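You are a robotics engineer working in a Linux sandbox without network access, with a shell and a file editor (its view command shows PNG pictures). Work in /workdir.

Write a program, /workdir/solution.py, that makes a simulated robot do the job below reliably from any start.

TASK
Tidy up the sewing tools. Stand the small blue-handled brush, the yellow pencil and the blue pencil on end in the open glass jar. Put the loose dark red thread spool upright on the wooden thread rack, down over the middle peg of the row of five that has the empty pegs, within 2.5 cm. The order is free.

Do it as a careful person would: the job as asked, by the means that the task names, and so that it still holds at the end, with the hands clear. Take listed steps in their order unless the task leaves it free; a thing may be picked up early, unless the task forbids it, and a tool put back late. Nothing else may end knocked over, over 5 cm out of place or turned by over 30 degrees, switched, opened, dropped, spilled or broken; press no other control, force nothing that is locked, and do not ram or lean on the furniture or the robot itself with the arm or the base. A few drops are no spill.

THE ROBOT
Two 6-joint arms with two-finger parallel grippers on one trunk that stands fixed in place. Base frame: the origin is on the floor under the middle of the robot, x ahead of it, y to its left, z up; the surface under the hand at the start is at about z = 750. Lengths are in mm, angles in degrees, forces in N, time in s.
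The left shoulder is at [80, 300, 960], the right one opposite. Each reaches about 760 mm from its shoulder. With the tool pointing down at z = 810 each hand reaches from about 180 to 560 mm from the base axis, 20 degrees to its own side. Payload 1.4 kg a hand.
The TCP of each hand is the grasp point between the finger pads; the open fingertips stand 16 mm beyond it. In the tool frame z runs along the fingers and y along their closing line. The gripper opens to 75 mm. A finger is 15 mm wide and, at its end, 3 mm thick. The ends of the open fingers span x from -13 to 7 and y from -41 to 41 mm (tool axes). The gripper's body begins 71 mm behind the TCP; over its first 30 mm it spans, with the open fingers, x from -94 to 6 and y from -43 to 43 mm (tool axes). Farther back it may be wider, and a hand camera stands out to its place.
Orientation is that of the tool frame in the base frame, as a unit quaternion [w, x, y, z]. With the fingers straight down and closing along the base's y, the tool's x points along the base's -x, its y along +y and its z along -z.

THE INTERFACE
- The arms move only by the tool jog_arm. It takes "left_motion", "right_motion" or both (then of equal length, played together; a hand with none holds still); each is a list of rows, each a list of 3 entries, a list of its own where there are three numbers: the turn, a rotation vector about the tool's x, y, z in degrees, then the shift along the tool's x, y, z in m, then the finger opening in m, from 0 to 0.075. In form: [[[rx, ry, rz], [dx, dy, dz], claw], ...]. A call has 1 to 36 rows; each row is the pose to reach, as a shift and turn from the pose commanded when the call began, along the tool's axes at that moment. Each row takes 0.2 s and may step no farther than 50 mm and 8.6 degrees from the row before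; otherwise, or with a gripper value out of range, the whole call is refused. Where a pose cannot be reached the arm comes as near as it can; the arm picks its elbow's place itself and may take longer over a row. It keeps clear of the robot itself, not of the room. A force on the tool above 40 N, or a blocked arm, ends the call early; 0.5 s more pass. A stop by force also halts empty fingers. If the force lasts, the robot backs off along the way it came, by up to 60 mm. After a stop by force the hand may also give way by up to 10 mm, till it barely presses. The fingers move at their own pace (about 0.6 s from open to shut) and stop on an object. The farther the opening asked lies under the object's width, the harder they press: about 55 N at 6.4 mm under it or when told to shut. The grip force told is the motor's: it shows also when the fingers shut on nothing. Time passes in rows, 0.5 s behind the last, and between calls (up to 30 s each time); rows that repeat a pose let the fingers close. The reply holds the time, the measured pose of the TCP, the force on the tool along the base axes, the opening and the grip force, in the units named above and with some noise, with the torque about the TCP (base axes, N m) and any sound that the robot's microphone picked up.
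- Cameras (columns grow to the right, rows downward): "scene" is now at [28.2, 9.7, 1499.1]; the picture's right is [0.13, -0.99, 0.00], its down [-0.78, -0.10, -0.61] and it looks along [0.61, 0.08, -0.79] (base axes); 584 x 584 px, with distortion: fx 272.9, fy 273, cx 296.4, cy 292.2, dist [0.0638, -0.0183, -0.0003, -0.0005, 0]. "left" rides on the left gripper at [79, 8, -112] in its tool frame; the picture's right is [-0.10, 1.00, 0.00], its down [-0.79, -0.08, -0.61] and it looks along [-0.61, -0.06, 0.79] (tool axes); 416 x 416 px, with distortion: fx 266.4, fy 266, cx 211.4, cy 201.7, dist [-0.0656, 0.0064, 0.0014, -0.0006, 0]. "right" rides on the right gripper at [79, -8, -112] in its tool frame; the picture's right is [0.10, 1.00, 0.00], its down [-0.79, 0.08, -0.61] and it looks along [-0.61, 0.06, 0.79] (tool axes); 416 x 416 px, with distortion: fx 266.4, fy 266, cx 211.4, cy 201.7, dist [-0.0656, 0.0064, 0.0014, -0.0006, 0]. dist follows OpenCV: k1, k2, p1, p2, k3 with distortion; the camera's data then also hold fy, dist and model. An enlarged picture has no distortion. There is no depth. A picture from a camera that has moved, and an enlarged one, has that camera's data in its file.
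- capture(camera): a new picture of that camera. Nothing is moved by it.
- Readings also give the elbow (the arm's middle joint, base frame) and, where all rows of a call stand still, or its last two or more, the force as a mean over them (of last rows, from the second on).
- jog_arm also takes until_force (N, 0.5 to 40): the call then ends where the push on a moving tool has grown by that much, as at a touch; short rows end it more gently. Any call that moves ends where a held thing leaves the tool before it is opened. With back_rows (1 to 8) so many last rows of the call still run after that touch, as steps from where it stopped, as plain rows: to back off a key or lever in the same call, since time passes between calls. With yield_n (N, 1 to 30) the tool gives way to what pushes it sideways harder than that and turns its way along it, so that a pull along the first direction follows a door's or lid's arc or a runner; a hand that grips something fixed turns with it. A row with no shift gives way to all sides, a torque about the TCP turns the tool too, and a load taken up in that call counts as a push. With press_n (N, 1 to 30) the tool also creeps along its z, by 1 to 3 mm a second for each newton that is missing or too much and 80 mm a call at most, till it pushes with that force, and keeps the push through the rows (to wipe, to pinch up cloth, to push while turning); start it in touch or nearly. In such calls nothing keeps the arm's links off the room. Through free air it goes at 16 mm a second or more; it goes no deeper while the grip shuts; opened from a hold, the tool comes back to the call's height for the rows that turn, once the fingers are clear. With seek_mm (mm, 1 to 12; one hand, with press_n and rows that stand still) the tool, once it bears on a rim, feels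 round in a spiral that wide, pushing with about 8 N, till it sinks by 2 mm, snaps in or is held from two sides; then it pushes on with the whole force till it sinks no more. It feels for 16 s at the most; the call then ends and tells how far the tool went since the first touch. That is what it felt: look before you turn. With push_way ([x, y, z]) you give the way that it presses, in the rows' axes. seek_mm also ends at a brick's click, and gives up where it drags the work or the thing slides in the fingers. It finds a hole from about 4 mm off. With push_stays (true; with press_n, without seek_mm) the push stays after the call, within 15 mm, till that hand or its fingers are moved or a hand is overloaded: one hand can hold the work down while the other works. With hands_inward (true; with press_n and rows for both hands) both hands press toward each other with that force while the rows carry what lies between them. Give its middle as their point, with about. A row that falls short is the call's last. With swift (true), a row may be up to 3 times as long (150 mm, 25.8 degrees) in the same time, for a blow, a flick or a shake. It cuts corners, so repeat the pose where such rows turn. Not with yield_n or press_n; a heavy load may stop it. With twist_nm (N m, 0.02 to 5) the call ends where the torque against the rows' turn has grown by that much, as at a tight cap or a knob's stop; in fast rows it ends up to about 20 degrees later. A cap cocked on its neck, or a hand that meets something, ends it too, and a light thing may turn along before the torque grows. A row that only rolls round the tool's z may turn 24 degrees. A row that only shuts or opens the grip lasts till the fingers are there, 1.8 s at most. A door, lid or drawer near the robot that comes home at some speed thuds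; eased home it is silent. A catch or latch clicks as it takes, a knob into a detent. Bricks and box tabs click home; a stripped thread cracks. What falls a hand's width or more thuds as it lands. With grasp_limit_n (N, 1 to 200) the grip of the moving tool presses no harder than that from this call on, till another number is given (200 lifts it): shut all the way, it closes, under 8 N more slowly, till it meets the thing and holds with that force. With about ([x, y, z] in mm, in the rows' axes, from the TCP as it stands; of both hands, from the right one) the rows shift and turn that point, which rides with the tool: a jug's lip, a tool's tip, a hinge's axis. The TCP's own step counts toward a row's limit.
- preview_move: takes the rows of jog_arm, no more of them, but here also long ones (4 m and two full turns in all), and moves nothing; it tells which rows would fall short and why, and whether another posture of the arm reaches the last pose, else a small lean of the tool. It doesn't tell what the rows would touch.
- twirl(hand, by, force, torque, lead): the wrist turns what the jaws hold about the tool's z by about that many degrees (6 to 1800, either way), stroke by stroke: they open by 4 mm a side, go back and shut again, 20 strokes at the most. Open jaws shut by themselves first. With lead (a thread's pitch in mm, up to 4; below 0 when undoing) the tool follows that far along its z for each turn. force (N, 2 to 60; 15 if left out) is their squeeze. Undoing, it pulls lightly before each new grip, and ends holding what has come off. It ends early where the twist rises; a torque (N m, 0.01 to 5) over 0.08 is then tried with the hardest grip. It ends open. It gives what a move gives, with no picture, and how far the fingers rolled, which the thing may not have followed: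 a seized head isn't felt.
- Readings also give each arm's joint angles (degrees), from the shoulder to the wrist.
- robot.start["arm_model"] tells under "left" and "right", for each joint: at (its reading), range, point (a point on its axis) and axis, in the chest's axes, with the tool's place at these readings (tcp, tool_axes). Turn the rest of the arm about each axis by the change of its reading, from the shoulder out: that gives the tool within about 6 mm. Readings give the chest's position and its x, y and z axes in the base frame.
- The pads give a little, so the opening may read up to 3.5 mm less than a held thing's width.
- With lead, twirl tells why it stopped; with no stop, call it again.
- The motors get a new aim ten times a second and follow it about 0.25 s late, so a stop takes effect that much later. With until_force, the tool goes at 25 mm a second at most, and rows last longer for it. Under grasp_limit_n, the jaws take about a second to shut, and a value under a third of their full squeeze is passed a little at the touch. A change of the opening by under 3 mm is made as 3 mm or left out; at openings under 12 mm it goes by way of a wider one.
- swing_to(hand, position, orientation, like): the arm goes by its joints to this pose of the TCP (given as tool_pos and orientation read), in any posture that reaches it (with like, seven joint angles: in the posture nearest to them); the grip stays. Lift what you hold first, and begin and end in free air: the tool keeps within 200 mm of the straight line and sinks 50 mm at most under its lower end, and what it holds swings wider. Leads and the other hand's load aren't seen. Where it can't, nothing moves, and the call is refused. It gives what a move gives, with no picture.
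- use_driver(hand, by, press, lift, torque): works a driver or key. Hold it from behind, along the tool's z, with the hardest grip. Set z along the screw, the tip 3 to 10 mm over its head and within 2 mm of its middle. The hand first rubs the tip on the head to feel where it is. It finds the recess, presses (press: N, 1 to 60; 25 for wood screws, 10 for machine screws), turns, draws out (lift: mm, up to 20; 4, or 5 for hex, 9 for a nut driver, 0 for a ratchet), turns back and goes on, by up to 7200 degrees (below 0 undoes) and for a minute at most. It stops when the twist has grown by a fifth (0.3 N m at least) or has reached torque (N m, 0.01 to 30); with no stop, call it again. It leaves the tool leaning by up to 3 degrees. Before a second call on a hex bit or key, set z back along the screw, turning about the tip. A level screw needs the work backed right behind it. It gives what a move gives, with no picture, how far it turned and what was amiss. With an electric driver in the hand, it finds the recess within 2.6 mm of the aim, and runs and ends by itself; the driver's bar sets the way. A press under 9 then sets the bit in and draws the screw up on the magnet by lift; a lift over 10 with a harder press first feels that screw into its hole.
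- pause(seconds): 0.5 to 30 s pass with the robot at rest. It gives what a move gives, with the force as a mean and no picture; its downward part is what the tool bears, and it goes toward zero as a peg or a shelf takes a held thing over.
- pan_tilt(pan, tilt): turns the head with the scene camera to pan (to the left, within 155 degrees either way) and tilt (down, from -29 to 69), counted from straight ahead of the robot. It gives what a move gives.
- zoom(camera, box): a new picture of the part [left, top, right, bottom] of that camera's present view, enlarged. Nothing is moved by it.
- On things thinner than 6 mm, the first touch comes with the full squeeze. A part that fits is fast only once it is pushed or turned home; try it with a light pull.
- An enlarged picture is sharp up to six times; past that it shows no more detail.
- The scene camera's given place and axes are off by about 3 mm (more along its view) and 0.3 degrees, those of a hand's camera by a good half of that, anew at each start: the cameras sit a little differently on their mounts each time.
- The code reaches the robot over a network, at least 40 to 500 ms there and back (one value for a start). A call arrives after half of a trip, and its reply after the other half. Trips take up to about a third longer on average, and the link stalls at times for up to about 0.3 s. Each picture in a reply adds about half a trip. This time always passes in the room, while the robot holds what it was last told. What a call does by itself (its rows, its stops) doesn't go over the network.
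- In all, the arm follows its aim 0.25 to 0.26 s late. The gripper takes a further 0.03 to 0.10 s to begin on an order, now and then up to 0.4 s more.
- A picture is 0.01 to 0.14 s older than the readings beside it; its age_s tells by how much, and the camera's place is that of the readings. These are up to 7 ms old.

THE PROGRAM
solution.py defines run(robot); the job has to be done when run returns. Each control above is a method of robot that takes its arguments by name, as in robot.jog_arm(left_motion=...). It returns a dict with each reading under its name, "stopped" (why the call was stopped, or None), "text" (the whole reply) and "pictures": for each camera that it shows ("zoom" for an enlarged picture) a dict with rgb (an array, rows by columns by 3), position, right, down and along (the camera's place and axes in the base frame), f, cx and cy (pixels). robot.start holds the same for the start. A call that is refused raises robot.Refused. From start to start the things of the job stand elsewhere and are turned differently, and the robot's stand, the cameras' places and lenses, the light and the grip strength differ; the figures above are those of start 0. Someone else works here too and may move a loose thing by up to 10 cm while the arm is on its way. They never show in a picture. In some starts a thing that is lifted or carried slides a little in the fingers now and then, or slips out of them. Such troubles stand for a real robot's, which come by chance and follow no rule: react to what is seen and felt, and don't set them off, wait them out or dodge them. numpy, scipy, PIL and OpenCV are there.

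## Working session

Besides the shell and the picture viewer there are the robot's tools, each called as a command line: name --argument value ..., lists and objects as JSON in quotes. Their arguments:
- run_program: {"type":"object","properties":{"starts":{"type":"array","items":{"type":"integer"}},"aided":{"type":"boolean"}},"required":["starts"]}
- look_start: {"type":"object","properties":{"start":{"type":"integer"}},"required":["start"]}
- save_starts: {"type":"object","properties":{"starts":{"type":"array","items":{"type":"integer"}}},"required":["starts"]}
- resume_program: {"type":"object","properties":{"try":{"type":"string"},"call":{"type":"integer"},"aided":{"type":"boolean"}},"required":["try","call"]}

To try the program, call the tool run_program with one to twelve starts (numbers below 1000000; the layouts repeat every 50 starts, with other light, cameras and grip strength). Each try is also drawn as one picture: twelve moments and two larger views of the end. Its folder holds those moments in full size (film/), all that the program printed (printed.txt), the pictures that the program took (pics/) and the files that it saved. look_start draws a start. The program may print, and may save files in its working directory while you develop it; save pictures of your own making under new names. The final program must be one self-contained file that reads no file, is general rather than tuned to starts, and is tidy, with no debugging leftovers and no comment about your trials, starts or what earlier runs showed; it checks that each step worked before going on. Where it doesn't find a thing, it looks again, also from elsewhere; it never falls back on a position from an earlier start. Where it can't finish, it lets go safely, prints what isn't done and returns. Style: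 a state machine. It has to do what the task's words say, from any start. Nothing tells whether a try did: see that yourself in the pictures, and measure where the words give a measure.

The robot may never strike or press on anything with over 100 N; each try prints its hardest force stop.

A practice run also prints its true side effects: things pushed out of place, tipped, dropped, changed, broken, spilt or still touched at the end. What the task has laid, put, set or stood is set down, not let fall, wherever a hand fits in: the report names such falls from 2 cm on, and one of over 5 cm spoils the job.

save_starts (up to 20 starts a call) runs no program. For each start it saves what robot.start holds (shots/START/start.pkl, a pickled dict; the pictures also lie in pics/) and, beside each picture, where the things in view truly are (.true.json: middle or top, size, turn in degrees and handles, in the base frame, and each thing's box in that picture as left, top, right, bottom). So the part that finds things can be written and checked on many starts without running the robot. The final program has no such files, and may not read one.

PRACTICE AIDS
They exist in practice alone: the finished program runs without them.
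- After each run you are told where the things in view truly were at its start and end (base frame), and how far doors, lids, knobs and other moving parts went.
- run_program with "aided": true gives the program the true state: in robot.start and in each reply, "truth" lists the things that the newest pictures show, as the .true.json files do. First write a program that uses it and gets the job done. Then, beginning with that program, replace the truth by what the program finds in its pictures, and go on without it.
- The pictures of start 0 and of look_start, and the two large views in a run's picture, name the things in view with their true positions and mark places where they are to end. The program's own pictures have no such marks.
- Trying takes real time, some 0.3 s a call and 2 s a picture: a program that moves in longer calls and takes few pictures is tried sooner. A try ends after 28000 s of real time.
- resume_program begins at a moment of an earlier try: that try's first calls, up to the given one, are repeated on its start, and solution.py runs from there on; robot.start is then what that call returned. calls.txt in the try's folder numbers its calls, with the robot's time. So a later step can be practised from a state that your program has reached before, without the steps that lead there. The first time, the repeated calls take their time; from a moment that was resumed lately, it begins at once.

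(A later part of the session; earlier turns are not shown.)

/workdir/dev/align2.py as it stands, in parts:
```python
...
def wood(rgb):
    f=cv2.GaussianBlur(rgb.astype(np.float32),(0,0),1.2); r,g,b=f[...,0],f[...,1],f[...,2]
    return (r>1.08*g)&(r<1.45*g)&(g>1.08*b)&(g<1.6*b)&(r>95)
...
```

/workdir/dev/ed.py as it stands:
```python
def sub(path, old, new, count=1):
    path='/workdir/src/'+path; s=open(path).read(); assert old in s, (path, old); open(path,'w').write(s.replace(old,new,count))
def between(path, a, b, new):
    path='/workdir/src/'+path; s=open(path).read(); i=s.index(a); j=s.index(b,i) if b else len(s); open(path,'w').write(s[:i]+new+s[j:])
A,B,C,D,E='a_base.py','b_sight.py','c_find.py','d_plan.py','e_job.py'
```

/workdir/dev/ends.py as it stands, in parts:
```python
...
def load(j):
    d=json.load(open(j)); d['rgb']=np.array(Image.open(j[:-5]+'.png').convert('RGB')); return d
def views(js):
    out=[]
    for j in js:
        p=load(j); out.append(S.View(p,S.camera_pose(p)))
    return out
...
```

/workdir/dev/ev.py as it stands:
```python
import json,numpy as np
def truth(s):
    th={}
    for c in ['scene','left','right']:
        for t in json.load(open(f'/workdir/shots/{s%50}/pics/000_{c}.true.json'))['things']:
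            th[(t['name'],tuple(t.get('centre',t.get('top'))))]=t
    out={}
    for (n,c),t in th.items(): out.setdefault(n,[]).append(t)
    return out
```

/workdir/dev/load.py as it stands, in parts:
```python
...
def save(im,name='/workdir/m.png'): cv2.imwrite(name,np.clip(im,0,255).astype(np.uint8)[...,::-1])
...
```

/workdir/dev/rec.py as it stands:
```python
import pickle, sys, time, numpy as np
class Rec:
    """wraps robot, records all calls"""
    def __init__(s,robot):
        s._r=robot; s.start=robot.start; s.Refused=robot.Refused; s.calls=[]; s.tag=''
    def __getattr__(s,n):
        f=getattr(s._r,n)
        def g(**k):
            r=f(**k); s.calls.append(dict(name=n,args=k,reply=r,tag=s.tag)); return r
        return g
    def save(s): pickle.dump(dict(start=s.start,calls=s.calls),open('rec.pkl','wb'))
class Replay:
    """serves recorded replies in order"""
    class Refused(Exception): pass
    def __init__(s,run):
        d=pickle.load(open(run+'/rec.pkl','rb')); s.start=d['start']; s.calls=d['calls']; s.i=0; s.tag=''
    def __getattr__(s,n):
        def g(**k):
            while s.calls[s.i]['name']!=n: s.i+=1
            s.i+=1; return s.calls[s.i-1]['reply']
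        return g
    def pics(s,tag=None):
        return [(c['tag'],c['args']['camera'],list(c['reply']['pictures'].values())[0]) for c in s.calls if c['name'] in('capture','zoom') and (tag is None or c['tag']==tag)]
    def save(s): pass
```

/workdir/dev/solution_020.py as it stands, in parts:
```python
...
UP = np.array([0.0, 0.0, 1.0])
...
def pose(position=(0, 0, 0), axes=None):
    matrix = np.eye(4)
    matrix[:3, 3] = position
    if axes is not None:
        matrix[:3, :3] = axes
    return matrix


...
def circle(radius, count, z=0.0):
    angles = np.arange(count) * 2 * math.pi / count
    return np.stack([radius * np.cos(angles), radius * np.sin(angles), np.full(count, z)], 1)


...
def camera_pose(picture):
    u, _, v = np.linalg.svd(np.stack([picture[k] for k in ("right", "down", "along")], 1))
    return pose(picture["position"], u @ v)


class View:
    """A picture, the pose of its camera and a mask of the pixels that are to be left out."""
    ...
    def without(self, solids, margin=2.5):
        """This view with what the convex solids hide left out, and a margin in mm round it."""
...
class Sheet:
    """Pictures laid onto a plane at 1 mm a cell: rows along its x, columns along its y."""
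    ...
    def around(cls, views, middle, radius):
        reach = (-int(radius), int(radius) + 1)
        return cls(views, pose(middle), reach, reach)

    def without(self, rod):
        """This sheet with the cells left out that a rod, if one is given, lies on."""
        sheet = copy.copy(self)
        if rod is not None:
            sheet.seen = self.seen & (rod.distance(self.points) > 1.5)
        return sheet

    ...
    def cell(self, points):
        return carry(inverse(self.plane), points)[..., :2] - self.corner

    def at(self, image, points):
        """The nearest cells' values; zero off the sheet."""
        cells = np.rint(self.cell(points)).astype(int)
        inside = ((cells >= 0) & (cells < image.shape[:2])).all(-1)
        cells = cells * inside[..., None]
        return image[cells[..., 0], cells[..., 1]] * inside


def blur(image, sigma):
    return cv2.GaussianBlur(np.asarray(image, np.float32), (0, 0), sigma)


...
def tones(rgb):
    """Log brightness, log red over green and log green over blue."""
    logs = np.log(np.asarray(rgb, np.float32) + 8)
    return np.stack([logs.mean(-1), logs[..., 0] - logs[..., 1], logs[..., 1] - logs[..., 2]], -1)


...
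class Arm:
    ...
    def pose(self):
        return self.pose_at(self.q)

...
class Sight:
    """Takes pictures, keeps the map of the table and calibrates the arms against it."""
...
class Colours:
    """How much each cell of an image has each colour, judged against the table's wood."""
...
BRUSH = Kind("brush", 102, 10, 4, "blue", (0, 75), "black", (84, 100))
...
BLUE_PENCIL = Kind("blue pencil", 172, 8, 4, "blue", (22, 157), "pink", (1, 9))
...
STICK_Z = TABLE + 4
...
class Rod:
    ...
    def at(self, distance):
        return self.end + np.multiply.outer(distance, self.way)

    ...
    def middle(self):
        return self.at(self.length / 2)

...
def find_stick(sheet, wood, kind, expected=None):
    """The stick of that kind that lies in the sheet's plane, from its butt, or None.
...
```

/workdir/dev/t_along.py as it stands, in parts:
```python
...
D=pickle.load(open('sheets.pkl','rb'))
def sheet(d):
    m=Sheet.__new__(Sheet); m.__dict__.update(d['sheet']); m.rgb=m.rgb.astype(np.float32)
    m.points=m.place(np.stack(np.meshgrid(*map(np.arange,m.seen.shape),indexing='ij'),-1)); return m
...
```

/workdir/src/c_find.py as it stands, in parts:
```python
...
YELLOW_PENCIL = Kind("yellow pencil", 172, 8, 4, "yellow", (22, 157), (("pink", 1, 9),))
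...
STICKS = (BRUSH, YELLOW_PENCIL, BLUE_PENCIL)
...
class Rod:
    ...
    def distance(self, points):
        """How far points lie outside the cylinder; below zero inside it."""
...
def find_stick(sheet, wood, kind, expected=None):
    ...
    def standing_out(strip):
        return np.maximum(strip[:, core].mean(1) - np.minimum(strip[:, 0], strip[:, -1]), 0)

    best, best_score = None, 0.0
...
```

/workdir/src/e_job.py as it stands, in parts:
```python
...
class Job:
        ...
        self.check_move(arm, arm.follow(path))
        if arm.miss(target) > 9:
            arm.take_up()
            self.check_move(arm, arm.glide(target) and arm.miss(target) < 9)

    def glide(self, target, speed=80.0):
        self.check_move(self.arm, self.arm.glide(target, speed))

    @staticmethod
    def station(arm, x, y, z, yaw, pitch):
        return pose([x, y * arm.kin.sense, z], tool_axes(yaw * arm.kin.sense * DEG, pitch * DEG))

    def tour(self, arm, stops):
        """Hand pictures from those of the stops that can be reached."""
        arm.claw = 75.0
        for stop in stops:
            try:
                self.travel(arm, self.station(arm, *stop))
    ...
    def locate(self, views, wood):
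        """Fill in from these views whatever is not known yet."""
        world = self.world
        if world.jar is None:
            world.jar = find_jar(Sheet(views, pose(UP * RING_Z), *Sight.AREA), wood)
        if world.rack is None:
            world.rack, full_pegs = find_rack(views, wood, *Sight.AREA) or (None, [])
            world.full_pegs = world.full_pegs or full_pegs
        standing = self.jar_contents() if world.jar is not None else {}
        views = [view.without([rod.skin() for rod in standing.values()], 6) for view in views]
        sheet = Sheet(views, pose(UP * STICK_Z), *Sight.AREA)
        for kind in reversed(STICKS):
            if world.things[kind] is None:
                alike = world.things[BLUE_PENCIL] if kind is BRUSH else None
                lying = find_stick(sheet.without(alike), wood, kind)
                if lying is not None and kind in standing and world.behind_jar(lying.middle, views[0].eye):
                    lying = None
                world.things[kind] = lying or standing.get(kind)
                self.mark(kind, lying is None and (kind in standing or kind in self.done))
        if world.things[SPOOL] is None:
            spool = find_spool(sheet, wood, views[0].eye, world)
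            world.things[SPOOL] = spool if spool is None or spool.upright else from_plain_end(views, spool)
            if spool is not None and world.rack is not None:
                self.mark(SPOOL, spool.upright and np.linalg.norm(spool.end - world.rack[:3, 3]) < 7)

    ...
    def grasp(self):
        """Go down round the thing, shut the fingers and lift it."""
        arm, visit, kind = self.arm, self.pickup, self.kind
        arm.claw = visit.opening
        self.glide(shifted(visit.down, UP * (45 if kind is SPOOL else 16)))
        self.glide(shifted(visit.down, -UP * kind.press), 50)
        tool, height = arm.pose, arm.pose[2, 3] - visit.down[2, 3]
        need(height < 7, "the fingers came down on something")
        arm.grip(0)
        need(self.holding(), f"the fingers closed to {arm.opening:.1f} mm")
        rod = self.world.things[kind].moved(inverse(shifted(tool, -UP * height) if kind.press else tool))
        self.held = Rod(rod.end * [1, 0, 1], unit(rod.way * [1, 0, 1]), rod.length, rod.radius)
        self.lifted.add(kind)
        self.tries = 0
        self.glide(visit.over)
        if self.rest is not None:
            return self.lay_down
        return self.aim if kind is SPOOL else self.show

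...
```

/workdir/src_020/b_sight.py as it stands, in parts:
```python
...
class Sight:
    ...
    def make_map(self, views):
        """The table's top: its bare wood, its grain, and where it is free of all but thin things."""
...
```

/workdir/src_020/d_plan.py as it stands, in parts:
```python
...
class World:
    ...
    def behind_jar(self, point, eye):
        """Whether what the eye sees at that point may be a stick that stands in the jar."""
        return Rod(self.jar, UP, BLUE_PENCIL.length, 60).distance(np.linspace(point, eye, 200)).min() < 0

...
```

run_program --starts '[102,107,126,146,140,145,143,147,113,128]' --aided false

```text
start 102: the program ran to its end; ended at 285 s after 163 calls; force stops 0; side effects: none; picture: runs/023_start102/film.png
truly, at the start (base frame, mm): lint brush middle [333.0, -77.0, 753.0], turned 42.0 degrees; button jar middle [652.0, -204.0, 796.0], turned 175.0 degrees; pencil middle [416.0, 17.0, 754.0], turned -106.0 degrees; pencil middle [502.0, -355.0, 754.0], turned -9.0 degrees; thread spool middle [500.0, 260.0, 778.0], turned 90.0 degrees; free thread peg top [498.0, 120.0, 762.0], turned -90.0 degrees; thread spool middle [420.0, 500.0, 778.0], turned 90.0 degrees; thread spool middle [542.0, 200.0, 790.0], turned 129.0 degrees; thread spool middle [542.0, 160.0, 790.0], turned 46.0 degrees; thread spool middle [498.0, 40.0, 790.0], turned -61.0 degrees; thread spool middle [542.0, 120.0, 790.0], turned -161.0 degrees; thread stand middle [520.0, 120.0, 773.0], turned -90.0 degrees; thread spool middle [542.0, 80.0, 790.0], turned -27.0 degrees; thread spool middle [420.0, 600.0, 778.0], turned 90.0 degrees; thread spool middle [542.0, 40.0, 790.0], turned -136.0 degrees; bobbin middle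 [618.0, 135.0, 760.0], turned 90.0 degrees
truly, at the end (base frame, mm): lint brush middle [656.0, -194.0, 807.0], turned 35.0 degrees; button jar middle [652.0, -204.0, 796.0], turned 176.0 degrees; pencil middle [651.0, -190.0, 830.0], turned -119.0 degrees; pencil middle [666.0, -200.0, 831.0], turned 47.0 degrees; thread spool middle [498.0, 121.0, 790.0], turned 90.0 degrees; free thread peg top [498.0, 120.0, 762.0], turned -90.0 degrees; thread spool middle [420.0, 500.0, 778.0], turned 90.0 degrees; thread spool middle [420.0, 600.0, 778.0], turned 90.0 degrees; monitor middle [535.0, -780.0, 962.0], turned 90.0 degrees
truly, parts that move: bobbin box lid turns from 0 (shut) to 120 (open) degrees: -0 at the start, -0 to -0 on the way, -0 at the end; remote button one slides from 0 (shut) to 2 (open) mm: -0 at the start, -0 to -0 on the way, -0 at the end; remote button two slides from 0 (shut) to 2 (open) mm: -0 at the start, -0 to -0 on the way, -0 at the end; stitch dial turns from 0 (shut) to 180 (open) degrees: 0 at the start, 0 to 0 on the way, 0 at the end; handwheel turns from 0 (shut) to 360 (open) degrees: 0 at the start, 0 to 0 on the way, 0 at the end; stitch length dial turns from 0 (shut) to 240 (open) degrees: 150 at the start, 150 to 150 on the way, 150 at the end; remote back button slides from 0 (shut) to 2 (open) mm: -0 at the start, -0 to -0 on the way, -0 at the end; remote next button slides from 0 (shut) to 2 (open) mm: -0 at the start, -0 to -0 on the way, -0 at the end
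Setback in release: a move was stopped or fell short
All four things are in their places.

start 107: the program ran to its end; ended at 376 s after 177 calls; force stops 0; side effects: none; picture: runs/023_start107/film.png
truly, at the start (base frame, mm): lint brush middle [356.0, -70.0, 753.0], turned 2.0 degrees; button jar middle [587.0, -197.0, 796.0], turned -78.0 degrees; pencil middle [401.0, -34.0, 754.0], turned -174.0 degrees; pencil middle [443.0, -282.0, 754.0], turned -19.0 degrees; thread spool middle [500.0, 260.0, 778.0], turned 90.0 degrees; free thread peg top [498.0, 120.0, 762.0], turned -90.0 degrees; thread spool middle [420.0, 500.0, 778.0], turned 90.0 degrees; thread spool middle [542.0, 200.0, 790.0], turned 129.0 degrees; thread spool middle [542.0, 160.0, 790.0], turned 46.0 degrees; thread spool middle [542.0, 120.0, 790.0], turned -161.0 degrees; thread spool middle [498.0, 40.0, 790.0], turned -61.0 degrees; thread stand middle [520.0, 120.0, 773.0], turned -90.0 degrees; thread spool middle [542.0, 80.0, 790.0], turned -27.0 degrees; thread spool middle [420.0, 600.0, 778.0], turned 90.0 degrees; thread spool middle [542.0, 40.0, 790.0], turned -136.0 degrees; button middle [573.0, -200.0, 756.0], turned -135.0 degrees
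truly, at the end (base frame, mm): lint brush middle [596.0, -196.0, 807.0], turned 171.0 degrees; button jar middle [587.0, -197.0, 796.0], turned -78.0 degrees; pencil middle [589.0, -211.0, 831.0], turned 142.0 degrees; pencil middle [597.0, -189.0, 830.0], turned 43.0 degrees; thread spool middle [499.0, 121.0, 790.0], turned 91.0 degrees; free thread peg top [498.0, 120.0, 762.0], turned -90.0 degrees; thread spool middle [420.0, 500.0, 778.0], turned 90.0 degrees; thread spool middle [420.0, 600.0, 778.0], turned 90.0 degrees; monitor power button middle [365.0, -745.0, 888.0], slid to -0.0 (shut 0.0, open 2.0); monitor middle [535.0, -780.0, 962.0], turned 90.0 degrees
truly, parts that move: bobbin box lid turns from 0 (shut) to 120 (open) degrees: -0 at the start, -0 to -0 on the way, -0 at the end; yellow clip jaw turns from 0 (shut) to 32 (open) degrees: -0 at the start, -0 to -0 on the way, -0 at the end; remote button one slides from 0 (shut) to 2 (open) mm: -0 at the start, -0 to -0 on the way, -0 at the end; remote button two slides from 0 (shut) to 2 (open) mm: -0 at the start, -0 to -0 on the way, -0 at the end; handwheel turns from 0 (shut) to 360 (open) degrees: 0 at the start, 0 to 0 on the way, 0 at the end; remote back button slides from 0 (shut) to 2 (open) mm: -0 at the start, -0 to -0 on the way, -0 at the end; remote next button slides from 0 (shut) to 2 (open) mm: -0 at the start, -0 to -0 on the way, -0 at the end; monitor power button slides from 0 (shut) to 2 (open) mm: -0 at the start, -0 to -0 on the way, -0 at the end
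All four things are in their places.

start 126: the program ran to its end; ended at 524 s after 276 calls; force stops 0; side effects: none; picture: runs/023_start126/film.png
truly, at the start (base frame, mm): lint brush middle [531.0, -145.0, 753.0], turned 7.0 degrees; button jar middle [642.0, -197.0, 796.0], turned -10.0 degrees; pencil middle [479.0, -98.0, 754.0], turned 10.0 degrees; pencil middle [600.0, -301.0, 754.0], turned 28.0 degrees; thread spool middle [550.0, 210.0, 778.0], turned 90.0 degrees; free thread peg top [548.0, 70.0, 762.0], turned -90.0 degrees; thread spool middle [470.0, 450.0, 778.0], turned 90.0 degrees; thread spool middle [470.0, 550.0, 778.0], turned 90.0 degrees; thread spool middle [592.0, 150.0, 790.0], turned 129.0 degrees; thread spool middle [592.0, 110.0, 790.0], turned 46.0 degrees; thread spool middle [592.0, 70.0, 790.0], turned -161.0 degrees; thread stand middle [570.0, 70.0, 773.0], turned -90.0 degrees
truly, at the end (base frame, mm): lint brush middle [651.0, -196.0, 807.0], turned 179.0 degrees; button jar middle [642.0, -197.0, 796.0], turned -10.0 degrees; pencil middle [635.0, -213.0, 834.0], turned -59.0 degrees; pencil middle [652.0, -189.0, 830.0], turned 26.0 degrees; thread spool middle [548.0, 70.0, 790.0], turned 90.0 degrees; free thread peg top [548.0, 70.0, 762.0], turned -90.0 degrees; thread spool middle [470.0, 450.0, 778.0], turned 90.0 degrees; thread spool middle [470.0, 550.0, 778.0], turned 90.0 degrees; monitor power button middle [415.0, -795.0, 888.0], slid to -0.0 (shut 0.0, open 2.0)
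truly, parts that move: bobbin box lid turns from 0 (shut) to 120 (open) degrees: -0 at the start, -0 to -0 on the way, -0 at the end; monitor power button slides from 0 (shut) to 2 (open) mm: -0 at the start, -0 to -0 on the way, -0 at the end
Setback in grasp: the yellow pencil slipped out
Setback in grasp: the yellow pencil slipped out
All four things are in their places.

start 146: the program ran to its end; ended at 423 s after 185 calls; force stops 0; side effects: none; picture: runs/023_start146/film.png
truly, at the start (base frame, mm): lint brush middle [335.0, -143.0, 753.0], turned 47.0 degrees; button jar middle [630.0, -139.0, 796.0], turned -175.0 degrees; pencil middle [471.0, -55.0, 754.0], turned 90.0 degrees; pencil middle [521.0, -290.0, 754.0], turned 8.0 degrees; thread spool middle [500.0, 260.0, 778.0], turned 90.0 degrees; free thread peg top [498.0, 120.0, 762.0], turned -90.0 degrees; thread spool middle [420.0, 500.0, 778.0], turned 90.0 degrees; thread spool middle [542.0, 200.0, 790.0], turned 129.0 degrees; thread spool middle [542.0, 160.0, 790.0], turned 46.0 degrees; thread spool middle [498.0, 40.0, 790.0], turned -61.0 degrees; thread spool middle [542.0, 120.0, 790.0], turned -161.0 degrees; thread stand middle [520.0, 120.0, 773.0], turned -90.0 degrees; thread spool middle [542.0, 80.0, 790.0], turned -27.0 degrees; thread spool middle [420.0, 600.0, 778.0], turned 90.0 degrees; thread spool middle [542.0, 40.0, 790.0], turned -136.0 degrees; bobbin middle [618.0, 135.0, 760.0], turned 90.0 degrees
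truly, at the end (base frame, mm): lint brush middle [636.0, -128.0, 805.0], turned 68.0 degrees; button jar middle [630.0, -139.0, 796.0], turned -175.0 degrees; pencil middle [637.0, -137.0, 832.0], turned -151.0 degrees; pencil middle [643.0, -132.0, 831.0], turned 61.0 degrees; thread spool middle [499.0, 120.0, 790.0], turned 90.0 degrees; free thread peg top [498.0, 120.0, 762.0], turned -90.0 degrees; thread spool middle [420.0, 500.0, 778.0], turned 90.0 degrees; thread spool middle [420.0, 600.0, 778.0], turned 90.0 degrees; monitor middle [535.0, -780.0, 962.0], turned 90.0 degrees
truly, parts that move: bobbin box lid turns from 0 (shut) to 120 (open) degrees: -0 at the start, -0 to -0 on the way, -0 at the end; remote button one slides from 0 (shut) to 2 (open) mm: -0 at the start, -0 to -0 on the way, -0 at the end; remote button two slides from 0 (shut) to 2 (open) mm: -0 at the start, -0 to -0 on the way, -0 at the end
All four things are in their places.

start 140: the program ran to its end; ended at 674 s after 298 calls; force stops 1, the hardest at 40 N; side effects: none; picture: runs/023_start140/film.png
truly, at the start (base frame, mm): lint brush middle [336.0, -205.0, 753.0], turned -168.0 degrees; button jar middle [649.0, -295.0, 796.0], turned 57.0 degrees; pencil middle [443.0, -105.0, 754.0], turned -16.0 degrees; pencil middle [485.0, -408.0, 754.0], turned -78.0 degrees; thread spool middle [500.0, 210.0, 778.0], turned 90.0 degrees; free thread peg top [498.0, 70.0, 762.0], turned -90.0 degrees; thread spool middle [420.0, 450.0, 778.0], turned 90.0 degrees; thread spool middle [542.0, 150.0, 790.0], turned 129.0 degrees; thread spool middle [420.0, 550.0, 778.0], turned 90.0 degrees; thread spool middle [542.0, 110.0, 790.0],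 turned 46.0 degrees; thread spool middle [498.0, -10.0, 790.0], turned -61.0 degrees; thread spool middle [542.0, 70.0, 790.0], turned -161.0 degrees; thread spool middle [542.0, -10.0, 790.0], turned -136.0 degrees; thread stand middle [520.0, 70.0, 773.0], turned -90.0 degrees; thread spool middle [542.0, 30.0, 790.0], turned -27.0 degrees
truly, at the end (base frame, mm): lint brush middle [656.0, -292.0, 807.0], turned -178.0 degrees; button jar middle [649.0, -295.0, 796.0], turned 57.0 degrees; pencil middle [667.0, -302.0, 838.0], turned 19.0 degrees; pencil middle [657.0, -284.0, 830.0], turned -157.0 degrees; thread spool middle [499.0, 71.0, 790.0], turned 89.0 degrees; free thread peg top [498.0, 70.0, 762.0], turned -90.0 degrees; thread spool middle [420.0, 450.0, 778.0], turned 90.0 degrees; thread spool middle [420.0, 550.0, 778.0], turned 90.0 degrees
truly, parts that move: handwheel turns from 0 (shut) to 360 (open) degrees: 0 at the start, 0 to 0 on the way, 0 at the end; stitch dial turns from 0 (shut) to 180 (open) degrees: 0 at the start, 0 to 0 on the way, 0 at the end; stitch length dial turns from 0 (shut) to 240 (open) degrees: 150 at the start, 150 to 150 on the way, 150 at the end; winder spindle turns from 0 (shut) to 360 (open) degrees: -0 at the start, -0 to -0 on the way, -0 at the end; red clip jaw turns from 0 (shut) to 32 (open) degrees: -0 at the start, -0 to -0 on the way, -0 at the end; bobbin box lid turns from 0 (shut) to 120 (open) degrees: -0 at the start, -0 to -0 on the way, -0 at the end; yellow clip jaw turns from 0 (shut) to 32 (open) degrees: -0 at the start, -0 to -0 on the way, -0 at the end; hem gauge slider slides from 0 (shut) to 100 (open) mm: 0 at the start, 0 to 0 on the way, 0 at the end
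Setback in confirm: the brush isn't seen where it was
Setback in grasp: the fingers came down on something
Setback in confirm: the brush isn't seen where it was
Setback in grasp: the fingers came down on something
Setback in confirm: the brush isn't seen where it was
Setback in grasp: the fingers came down on something
Setback in confirm: the brush isn't seen where it was
Setback in grasp: the fingers came down on something
Setback in grasp: a move was stopped or fell short
Not done: brush

start 145: the program ran to its end; ended at 404 s after 191 calls; force stops 0; side effects: none; picture: runs/023_start145/film.png
truly, at the start (base frame, mm): lint brush middle [444.0, -131.0, 753.0], turned -162.0 degrees; button jar middle [592.0, -120.0, 796.0], turned 129.0 degrees; pencil middle [383.0, 39.0, 754.0], turned 1.0 degrees; pencil middle [520.0, -317.0, 754.0], turned 114.0 degrees; thread spool middle [500.0, 310.0, 778.0], turned 90.0 degrees; free thread peg top [498.0, 170.0, 762.0], turned -90.0 degrees; monitor power button middle [365.0, -695.0, 888.0], slid to -0.0 (shut 0.0, open 2.0); thread spool middle [542.0, 250.0, 790.0], turned 129.0 degrees; thread spool middle [542.0, 210.0, 790.0], turned 46.0 degrees; thread spool middle [542.0, 170.0, 790.0], turned -161.0 degrees; thread stand middle [520.0, 170.0, 773.0], turned -90.0 degrees; thread spool middle [498.0, 90.0, 790.0], turned -61.0 degrees; thread spool middle [420.0, 550.0, 778.0], turned 90.0 degrees; thread spool middle [542.0, 130.0, 790.0], turned -27.0 degrees; monitor middle [535.0, -730.0, 962.0], turned 90.0 degrees; thread spool middle [542.0, 90.0, 790.0], turned -136.0 degrees
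truly, at the end (base frame, mm): lint brush middle [595.0, -110.0, 807.0], turned -134.0 degrees; button jar middle [592.0, -120.0, 796.0], turned 129.0 degrees; pencil middle [600.0, -133.0, 832.0], turned -24.0 degrees; pencil middle [604.0, -114.0, 831.0], turned 49.0 degrees; thread spool middle [498.0, 170.0, 790.0], turned 91.0 degrees; free thread peg top [498.0, 170.0, 762.0], turned -90.0 degrees; monitor power button middle [365.0, -695.0, 888.0], slid to -0.0 (shut 0.0, open 2.0); thread spool middle [420.0, 550.0, 778.0], turned 90.0 degrees; thread spool middle [420.0, 650.0, 778.0], turned 90.0 degrees; monitor middle [535.0, -730.0, 962.0], turned 90.0 degrees; thread spool middle [542.0, 250.0, 790.0], turned 129.0 degrees
truly, parts that move: monitor power button slides from 0 (shut) to 2 (open) mm: -0 at the start, -0 to -0 on the way, -0 at the end; remote button two slides from 0 (shut) to 2 (open) mm: -0 at the start, -0 to -0 on the way, -0 at the end; bobbin box lid turns from 0 (shut) to 120 (open) degrees: -0 at the start, -0 to -0 on the way, -0 at the end; handwheel turns from 0 (shut) to 360 (open) degrees: 0 at the start, 0 to 0 on the way, 0 at the end; remote next button slides from 0 (shut) to 2 (open) mm: -0 at the start, -0 to -0 on the way, -0 at the end; remote ok button slides from 0 (shut) to 2 (open) mm: -0 at the start, -0 to -0 on the way, -0 at the end; stitch length dial turns from 0 (shut) to 240 (open) degrees: 150 at the start, 150 to 150 on the way, 150 at the end; stitch dial turns from 0 (shut) to 180 (open) degrees: 0 at the start, 0 to 0 on the way, 0 at the end
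Setback in confirm: the brush isn't seen where it was
All four things are in their places.

start 143: the program ran to its end; ended at 448 s after 217 calls; force stops 0; side effects: none; picture: runs/023_start143/film.png
truly, at the start (base frame, mm): lint brush middle [436.0, -109.0, 753.0], turned 92.0 degrees; button jar middle [710.0, -95.0, 796.0], turned 171.0 degrees; pencil middle [506.0, -13.0, 754.0], turned -6.0 degrees; pencil middle [577.0, -151.0, 754.0], turned 95.0 degrees; thread spool middle [550.0, 310.0, 778.0], turned 90.0 degrees; free thread peg top [548.0, 170.0, 762.0], turned -90.0 degrees; thread spool middle [592.0, 250.0, 790.0], turned 129.0 degrees; thread spool middle [592.0, 210.0, 790.0], turned 46.0 degrees; thread stand middle [570.0, 170.0, 773.0], turned -90.0 degrees; thread spool middle [592.0, 170.0, 790.0], turned -161.0 degrees; thread spool middle [548.0, 90.0, 790.0], turned -61.0 degrees; thread spool middle [592.0, 130.0, 790.0], turned -27.0 degrees; thread spool middle [470.0, 550.0, 778.0], turned 90.0 degrees; thread spool middle [592.0, 90.0, 790.0], turned -136.0 degrees; bobbin middle [668.0, 185.0, 760.0], turned 90.0 degrees; bobbin middle [668.0, 155.0, 760.0], turned 90.0 degrees
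truly, at the end (base frame, mm): lint brush middle [719.0, -87.0, 805.0], turned 41.0 degrees; button jar middle [710.0, -95.0, 796.0], turned 171.0 degrees; pencil middle [719.0, -99.0, 834.0], turned 14.0 degrees; pencil middle [725.0, -93.0, 831.0], turned 40.0 degrees; thread spool middle [548.0, 170.0, 790.0], turned 90.0 degrees; free thread peg top [548.0, 170.0, 762.0], turned -90.0 degrees; monitor power button middle [415.0, -695.0, 888.0], slid to -0.0 (shut 0.0, open 2.0); thread spool middle [470.0, 550.0, 778.0], turned 90.0 degrees; thread spool middle [470.0, 650.0, 778.0], turned 90.0 degrees; monitor middle [585.0, -730.0, 962.0], turned 90.0 degrees
truly, parts that move: bobbin box lid turns from 0 (shut) to 120 (open) degrees: -0 at the start, -0 to -0 on the way, -0 at the end; handwheel turns from 0 (shut) to 360 (open) degrees: 0 at the start, 0 to 0 on the way, 0 at the end; red clip jaw turns from 0 (shut) to 32 (open) degrees: -0 at the start, -0 to -0 on the way, -0 at the end; green clip jaw turns from 0 (shut) to 32 (open) degrees: -0 at the start, -0 to -0 on the way, -0 at the end; monitor power button slides from 0 (shut) to 2 (open) mm: -0 at the start, -0 to -0 on the way, -0 at the end
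Setback in confirm: the blue pencil isn't seen where it was
All four things are in their places.

start 147: the program ran to its end; ended at 306 s after 172 calls; force stops 0; side effects: none; picture: runs/023_start147/film.png
truly, at the start (base frame, mm): lint brush middle [444.0, -240.0, 753.0], turned -161.0 degrees; button jar middle [603.0, -250.0, 796.0], turned -159.0 degrees; pencil middle [471.0, -105.0, 754.0], turned 90.0 degrees; pencil middle [498.0, -393.0, 754.0], turned -162.0 degrees; thread spool middle [500.0, 210.0, 778.0], turned 90.0 degrees; free thread peg top [498.0, 70.0, 762.0], turned -90.0 degrees; thread spool middle [420.0, 450.0, 778.0], turned 90.0 degrees; thread spool middle [542.0, 150.0, 790.0], turned 129.0 degrees; thread spool middle [420.0, 550.0, 778.0], turned 90.0 degrees; thread spool middle [498.0, -10.0, 790.0], turned -61.0 degrees; thread spool middle [542.0, 110.0, 790.0], turned 46.0 degrees; button middle [594.0, -261.0, 756.0], turned -162.0 degrees; button middle [598.0, -237.0, 756.0], turned 144.0 degrees; thread spool middle [542.0, -10.0, 790.0], turned -136.0 degrees; thread spool middle [542.0, 70.0, 790.0], turned -161.0 degrees; button middle [617.0, -252.0, 756.0], turned -165.0 degrees
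truly, at the end (base frame, mm): lint brush middle [614.0, -240.0, 808.0], turned -115.0 degrees; button jar middle [603.0, -250.0, 796.0], turned -159.0 degrees; pencil middle [608.0, -242.0, 843.0], turned -149.0 degrees; pencil middle [616.0, -247.0, 830.0], turned -148.0 degrees; thread spool middle [497.0, 70.0, 790.0], turned 90.0 degrees; free thread peg top [498.0, 70.0, 762.0], turned -90.0 degrees; thread spool middle [420.0, 450.0, 778.0], turned 90.0 degrees; thread spool middle [420.0, 550.0, 778.0], turned 90.0 degrees
truly, parts that move: handwheel turns from 0 (shut) to 360 (open) degrees: 0 at the start, 0 to 0 on the way, 0 at the end; stitch dial turns from 0 (shut) to 180 (open) degrees: 0 at the start, 0 to 0 on the way, 0 at the end; red clip jaw turns from 0 (shut) to 32 (open) degrees: -0 at the start, -0 to -0 on the way, -0 at the end; power switch turns from -14 (shut) to 14 (open) degrees: 14 at the start, 14 to 14 on the way, 14 at the end; bobbin box lid turns from 0 (shut) to 120 (open) degrees: -0 at the start, -0 to -0 on the way, -0 at the end
Setback in grasp: the fingers closed to 0.0 mm
All four things are in their places.

start 113: the program ran to its end; ended at 357 s after 176 calls; force stops 0; side effects: none; picture: runs/023_start113/film.png
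truly, at the start (base frame, mm): lint brush middle [519.0, -64.0, 753.0], turned 147.0 degrees; button jar middle [561.0, -213.0, 796.0], turned 178.0 degrees; pencil middle [387.0, -105.0, 754.0], turned -98.0 degrees; pencil middle [497.0, -290.0, 754.0], turned -177.0 degrees; thread spool middle [500.0, 260.0, 778.0], turned 90.0 degrees; free thread peg top [498.0, 120.0, 762.0], turned -90.0 degrees; thread spool middle [420.0, 500.0, 778.0], turned 90.0 degrees; thread spool middle [542.0, 200.0, 790.0], turned 129.0 degrees; thread spool middle [542.0, 160.0, 790.0], turned 46.0 degrees; thread spool middle [542.0, 120.0, 790.0], turned -161.0 degrees; button middle [549.0, -220.0, 756.0], turned 175.0 degrees; thread spool middle [498.0, 40.0, 790.0], turned -61.0 degrees; thread stand middle [520.0, 120.0, 773.0], turned -90.0 degrees; button middle [561.0, -199.0, 756.0], turned 121.0 degrees; button middle [573.0, -220.0, 756.0], turned 172.0 degrees; thread spool middle [542.0, 80.0, 790.0], turned -27.0 degrees
truly, at the end (base frame, mm): lint brush middle [565.0, -204.0, 807.0], turned 84.0 degrees; button jar middle [561.0, -213.0, 796.0], turned 178.0 degrees; pencil middle [564.0, -228.0, 831.0], turned 139.0 degrees; pencil middle [573.0, -210.0, 830.0], turned -149.0 degrees; thread spool middle [498.0, 120.0, 790.0], turned 90.0 degrees; free thread peg top [498.0, 120.0, 762.0], turned -90.0 degrees; thread spool middle [420.0, 500.0, 778.0], turned 90.0 degrees; thread spool middle [420.0, 600.0, 778.0], turned 90.0 degrees; monitor power button middle [365.0, -745.0, 888.0], slid to -0.0 (shut 0.0, open 2.0); monitor middle [535.0, -780.0, 962.0], turned 90.0 degrees
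truly, parts that move: bobbin box lid turns from 0 (shut) to 120 (open) degrees: -0 at the start, -0 to -0 on the way, -0 at the end; remote button two slides from 0 (shut) to 2 (open) mm: -0 at the start, -0 to -0 on the way, -0 at the end; remote button one slides from 0 (shut) to 2 (open) mm: -0 at the start, -0 to -0 on the way, -0 at the end; red clip jaw turns from 0 (shut) to 32 (open) degrees: -0 at the start, -0 to -0 on the way, -0 at the end; handwheel turns from 0 (shut) to 360 (open) degrees: 0 at the start, 0 to 0 on the way, 0 at the end; stitch dial turns from 0 (shut) to 180 (open) degrees: 0 at the start, 0 to 0 on the way, 0 at the end; remote next button slides from 0 (shut) to 2 (open) mm: -0 at the start, -0 to -0 on the way, -0 at the end; remote back button slides from 0 (shut) to 2 (open) mm: -0 at the start, -0 to -0 on the way, -0 at the end
Setback in confirm: the yellow pencil isn't seen where it was
All four things are in their places.

start 128: the program ran to its end; ended at 385 s after 199 calls; force stops 0; side effects: none; picture: runs/023_start128/film.png
truly, at the start (base frame, mm): lint brush middle [445.0, -154.0, 753.0], turned 26.0 degrees; button jar middle [578.0, -169.0, 796.0], turned 79.0 degrees; pencil middle [418.0, -45.0, 754.0], turned 154.0 degrees; pencil middle [522.0, -317.0, 754.0], turned -98.0 degrees; thread spool middle [550.0, 260.0, 778.0], turned 90.0 degrees; free thread peg top [548.0, 120.0, 762.0], turned -90.0 degrees; thread spool middle [470.0, 500.0, 778.0], turned 90.0 degrees; thread spool middle [592.0, 200.0, 790.0], turned 129.0 degrees; button middle [569.0, -180.0, 756.0], turned 72.0 degrees; button middle [573.0, -156.0, 756.0], turned 76.0 degrees; thread spool middle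 [592.0, 160.0, 790.0], turned 46.0 degrees; button middle [592.0, -172.0, 756.0], turned 22.0 degrees; thread spool middle [548.0, 40.0, 790.0], turned -61.0 degrees; thread spool middle [592.0, 120.0, 790.0], turned -161.0 degrees; thread stand middle [570.0, 120.0, 773.0], turned -90.0 degrees; thread spool middle [470.0, 600.0, 778.0], turned 90.0 degrees
truly, at the end (base frame, mm): lint brush middle [587.0, -164.0, 807.0], turned 44.0 degrees; button jar middle [578.0, -169.0, 796.0], turned 79.0 degrees; pencil middle [598.0, -165.0, 842.0], turned 62.0 degrees; pencil middle [579.0, -155.0, 831.0], turned 66.0 degrees; thread spool middle [548.0, 120.0, 790.0], turned 90.0 degrees; free thread peg top [548.0, 120.0, 762.0], turned -90.0 degrees; thread spool middle [470.0, 500.0, 778.0], turned 90.0 degrees; monitor power button middle [415.0, -745.0, 888.0], slid to -0.0 (shut 0.0, open 2.0); thread spool middle [470.0, 600.0, 778.0], turned 90.0 degrees
truly, parts that move: bobbin box lid turns from 0 (shut) to 120 (open) degrees: -0 at the start, -0 to -0 on the way, -0 at the end; remote button two slides from 0 (shut) to 2 (open) mm: -0 at the start, -0 to -0 on the way, -0 at the end; remote button one slides from 0 (shut) to 2 (open) mm: -0 at the start, -0 to -0 on the way, -0 at the end; remote next button slides from 0 (shut) to 2 (open) mm: -0 at the start, -0 to -0 on the way, -0 at the end; remote back button slides from 0 (shut) to 2 (open) mm: -0 at the start, -0 to -0 on the way, -0 at the end; remote ok button slides from 0 (shut) to 2 (open) mm: -0 at the start, -0 to -0 on the way, -0 at the end; remote power button slides from 0 (shut) to 2 (open) mm: -0 at the start, -0 to -0 on the way, -0 at the end; monitor power button slides from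 0 (shut) to 2 (open) mm: -0 at the start, -0 to -0 on the way, -0 at the end
Setback in confirm: the yellow pencil isn't seen where it was
All four things are in their places.
```

```bash
cd /workdir/dev && cat > t_140.py <<'PY'
from load import *
import solution_020 as O, os, json
from PIL import Image
def pic(j):
    d=json.load(open(j)); d['rgb']=np.array(Image.open(j[:-5]+'.png').convert('RGB')); return View(d,camera_pose(d))
def groups(d):
    js=sorted(glob.glob(d+'/pics/*_zoom.json')); key=lambda j:(lambda p:(round(p['f']),round(p['cx']/20),round(p['cy']/20)))(json.load(open(j)))
    first=json.load(open(js[0]))
    for i,j in enumerate(js):
        p=json.load(open(j))
        if abs(p['cx']-first['cx'])<25 and abs(p['cy']-first['cy'])<25 and abs(p['f']-first['f'])<60: yield int(os.path.basename(j)[:3]),js[i:i+8]
if __name__=='__main__':
    tiles=[]
    for n,js in list(groups('/workdir/runs/023_start140'))[:6]:
        vs=[pic(j) for j in js]; m=Sheet(vs,pose(UP*STICK_Z),*Sight.AREA)
        tone=tones(blur(m.rgb,1.2)); x,y=m.points[...,0],m.points[...,1]; w=np.median(tone[m.seen&(abs(x-470)<110)&(abs(y)<350)],0)
        bp=find_stick(m,w,BLUE_PENCIL); a=O.find_stick(m.without(bp),w,O.BRUSH); b=find_stick(m.without(bp),w,BRUSH)
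        print(n,'old',a and a.middle.round(),'new',b and (b.middle.round(),b.way.round(2)))
        if b is not None and len(tiles)<4:
            sh=Sheet.around(vs,b.middle,80); C=Colours(sh.rgb,w); im=np.clip(sh.rgb,0,255).astype(np.uint8)
            for p,rad in ((b.end,5),(b.at(b.length),2)):
                i,j=sh.cell(p); cv2.circle(im,(int(j),int(i)),rad,(255,0,0),1)
            tiles.append(cv2.resize(np.vstack([im,(np.stack([C.blue,C.glare,C.black],-1)*255).astype(np.uint8)]),None,fx=1.5,fy=1.5))
    save(np.hstack(tiles))
PY
python3 t_140.py
```

```text
6 old [ 337. -203.  754.] new (array([ 337., -203.,  754.]), array([-0.98, -0.21,  0.  ]))
43 old [ 337. -203.  754.] new (array([ 337., -203.,  754.]), array([-0.98, -0.21,  0.  ]))
77 old [ 694. -306.  754.] new (array([621., 108., 754.]), array([-1.  , -0.03,  0.  ]))
92 old [ 694. -306.  754.] new (array([620., 108., 754.]), array([-1.  , -0.02,  0.  ]))
109 old [ 694. -306.  754.] new (array([666., 105., 754.]), array([1.  , 0.03, 0.  ]))
126 old [ 695. -306.  754.] new (array([651.,   5., 754.]), array([-1.  , -0.04,  0.  ]))
```

View /workdir/m.png

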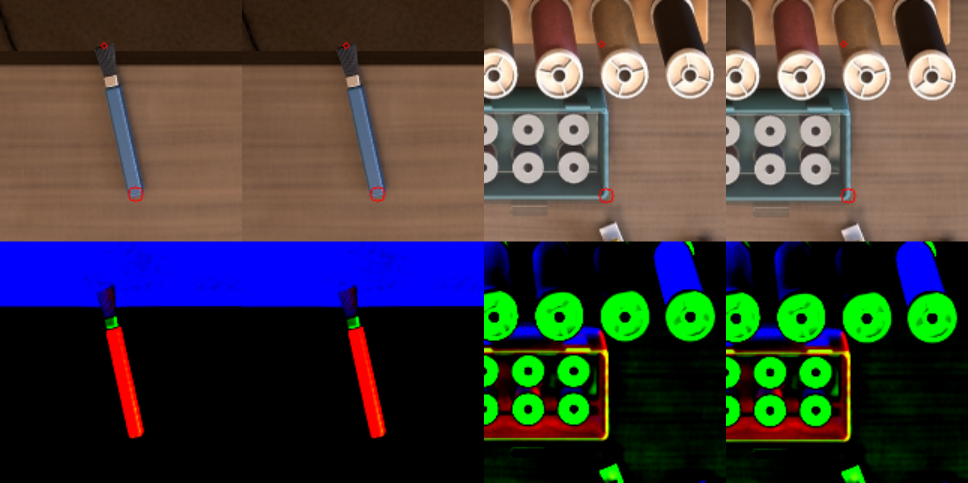

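```bash
cd /workdir && python3 - <<'PY'
exec(open('dev/ed.py').read())
sub(C,'''        return np.maximum(strip[:, core].mean(1) - np.minimum(strip[:, 0], strip[:, -1]), 0)
''','''        return np.maximum(strip[:, core].mean(1) - strip[:, abs(across) == 11].max(1), 0)
''')
sub(B,'''    @staticmethod
    def woodlike(''','''    def vacate(self, rod):
        """What a lifted thing covered is free table."""
        self.map_free |= rod.distance(self.map.points) < 7

    def on_clutter(self, rod):
        """Whether the rod would lie mostly where the map shows other things."""
        return self.map.at(self.map_free, rod.at(np.linspace(0, rod.length, 20))).mean() < 0.35

    @staticmethod
    def woodlike(''')
sub(E,'''                if lying is not None and kind in standing and world.behind_jar(lying.middle, views[0].eye):
                    lying = None
''','''                if lying is not None and (kind in standing and world.behind_jar(lying.middle, views[0].eye)
                                          or kind in self.lifted and self.sight.on_clutter(lying)):
                    lying = None
''')
sub(E,'''        self.lifted.add(kind)
''','''        self.lifted.add(kind)
        self.sight.vacate(self.world.things[kind])
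''')
PY
cd dev && python3 t_140.py && python3 t_along.py | head -5 && python3 t_reg.py | cut -c1-330 | grep -v "^confirm"; cat > t_147.py <<'PY'
from t_140 import *
d='/workdir/runs/023_start147'
for n,js in list(groups(d))[1:]:
    vs=[pic(j) for j in js]; m=Sheet(vs,pose(UP*STICK_Z),*Sight.AREA)
    tone=tones(blur(m.rgb,1.2)); x,y=m.points[...,0],m.points[...,1]; w=np.median(tone[m.seen&(abs(x-470)<110)&(abs(y)<350)],0)
    bp=find_stick(m,w,BLUE_PENCIL); print(n,[r and r.middle[:2].round() for r in (find_stick(m.without(bp),w,BRUSH),find_stick(m,w,YELLOW_PENCIL),bp)])
PY
python3 t_147.py; cat ../runs/023_start102/printed.txt | head -3
```

```text
6 old [ 337. -203.  754.] new (array([ 337., -203.,  754.]), array([-0.98, -0.21,  0.  ]))
43 old [ 337. -203.  754.] new (array([ 337., -203.,  754.]), array([-0.98, -0.21,  0.  ]))
77 old [ 694. -306.  754.] new (array([619., 108., 754.]), array([-1.  , -0.03,  0.  ]))
92 old [ 694. -306.  754.] new (array([619., 108., 754.]), array([-1.  , -0.02,  0.  ]))
109 old [ 694. -306.  754.] new None
126 old [ 695. -306.  754.] new None
br missed []
  far []
   0 45 28 along -0.5+-1.5 (-3.2..1.3) across 0.2+-1.6
   45 135 66 along 0.4+-1.6 (-3.0..4.1) across 0.3+-2.7
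   135 181 28 along 1.7+-1.1 (-0.6..3.3) across -0.6+-1.3
show brush 50 none old/new 4 4 diffs [('13/10', 47, 11.1, 13.8), ('13/51', 47, 7.5, 7.5), ('14/15', 47, 6.8, 10.0), ('14/18', 48, 11.7, 9.8), ('18/9', 48, 7.2, 6.2), ('21/42', 63, 8.3, 7.4), ('21/45', 68, 13.5, 13.0)]
show yellow pencil 48 none old/new 0 0 diffs []
show blue pencil 46 none old/new 0 0 diffs []
insert brush 64 none old/new 14 14 diffs []
insert yellow pencil 58 none old/new 7 7 diffs []
insert blue pencil 65 none old/new 18 18 diffs []
43 [array([ 445., -244.]), array([ 500., -398.]), array([ 472., -108.])]
62 [array([ 375., -249.]), array([ 500., -398.]), array([ 472., -108.])]
95 [array([ 674., -268.]), array([ 500., -398.]), array([ 472., -108.])]
129 [array([ 674., -267.]), array([ 719., -282.]), array([ 472., -108.])]
162 [array([ 679., -264.]), None, array([ 712., -287.])]
192 [array([ 679., -264.]), None, array([ 713., -287.])]
Setback in release: a move was stopped or fell short
All four things are in their places.
```

```bash
cd /workdir/dev && cat > t_width.py <<'PY'
from t_along import *
from t_140 import groups,pic
def filled(m,w,k,r,half):
    C=Colours(m.rgb,w); im=np.maximum(getattr(C,k.paint),C.glare)
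    pts=r.at(np.arange(*k.painted))[:,None]+np.arange(-half,half+1)[None,:,None]*np.cross(UP,r.way)
    return m.at(im,pts).mean()
def two(i):
    d=D[i]; m=sheet(d); w=d['wood']; bp=find_stick(m,w,BLUE_PENCIL)
    return [np.nan if r is None else filled(m,w,k,r,3) for k,r in zip(STICKS,(find_stick(m.without(bp),w,BRUSH),find_stick(m,w,YELLOW_PENCIL),bp))]
if __name__=='__main__':
    print(np.sort(np.array(Pool(2).map(two,range(len(D)))),0)[:6].T)
    G=list(groups('/workdir/runs/023_start140')); S=Sight.__new__(Sight); S.make_map([pic(j) for j in G[0][1]])
    for n,js in G[1:4]:
        m=Sheet([pic(j) for j in js],pose(UP*STICK_Z),*Sight.AREA); w=S.wood['scene']; r=find_stick(m.without(find_stick(m,w,BLUE_PENCIL)),w,BRUSH)
        print(n,r.middle,filled(m,w,BRUSH,r,3),S.on_clutter(r),S.map.at(S.map_free,r.at(np.linspace(0,r.length,20))).mean())
PY
python3 t_width.py
```

```text
[[0.77 0.78 0.81 0.81 0.81 0.81]
 [0.42 0.42 0.46 0.47 0.5  0.51]
 [0.78 0.78 0.78 0.79 0.8  0.81]]
43 [ 336.79 -203.04  754.  ] 0.99322814 False 0.8
77 [619.7  108.31 754.  ] 0.47528887 True 0.2
92 [619.03 108.35 754.  ] 0.47736815 True 0.25
```

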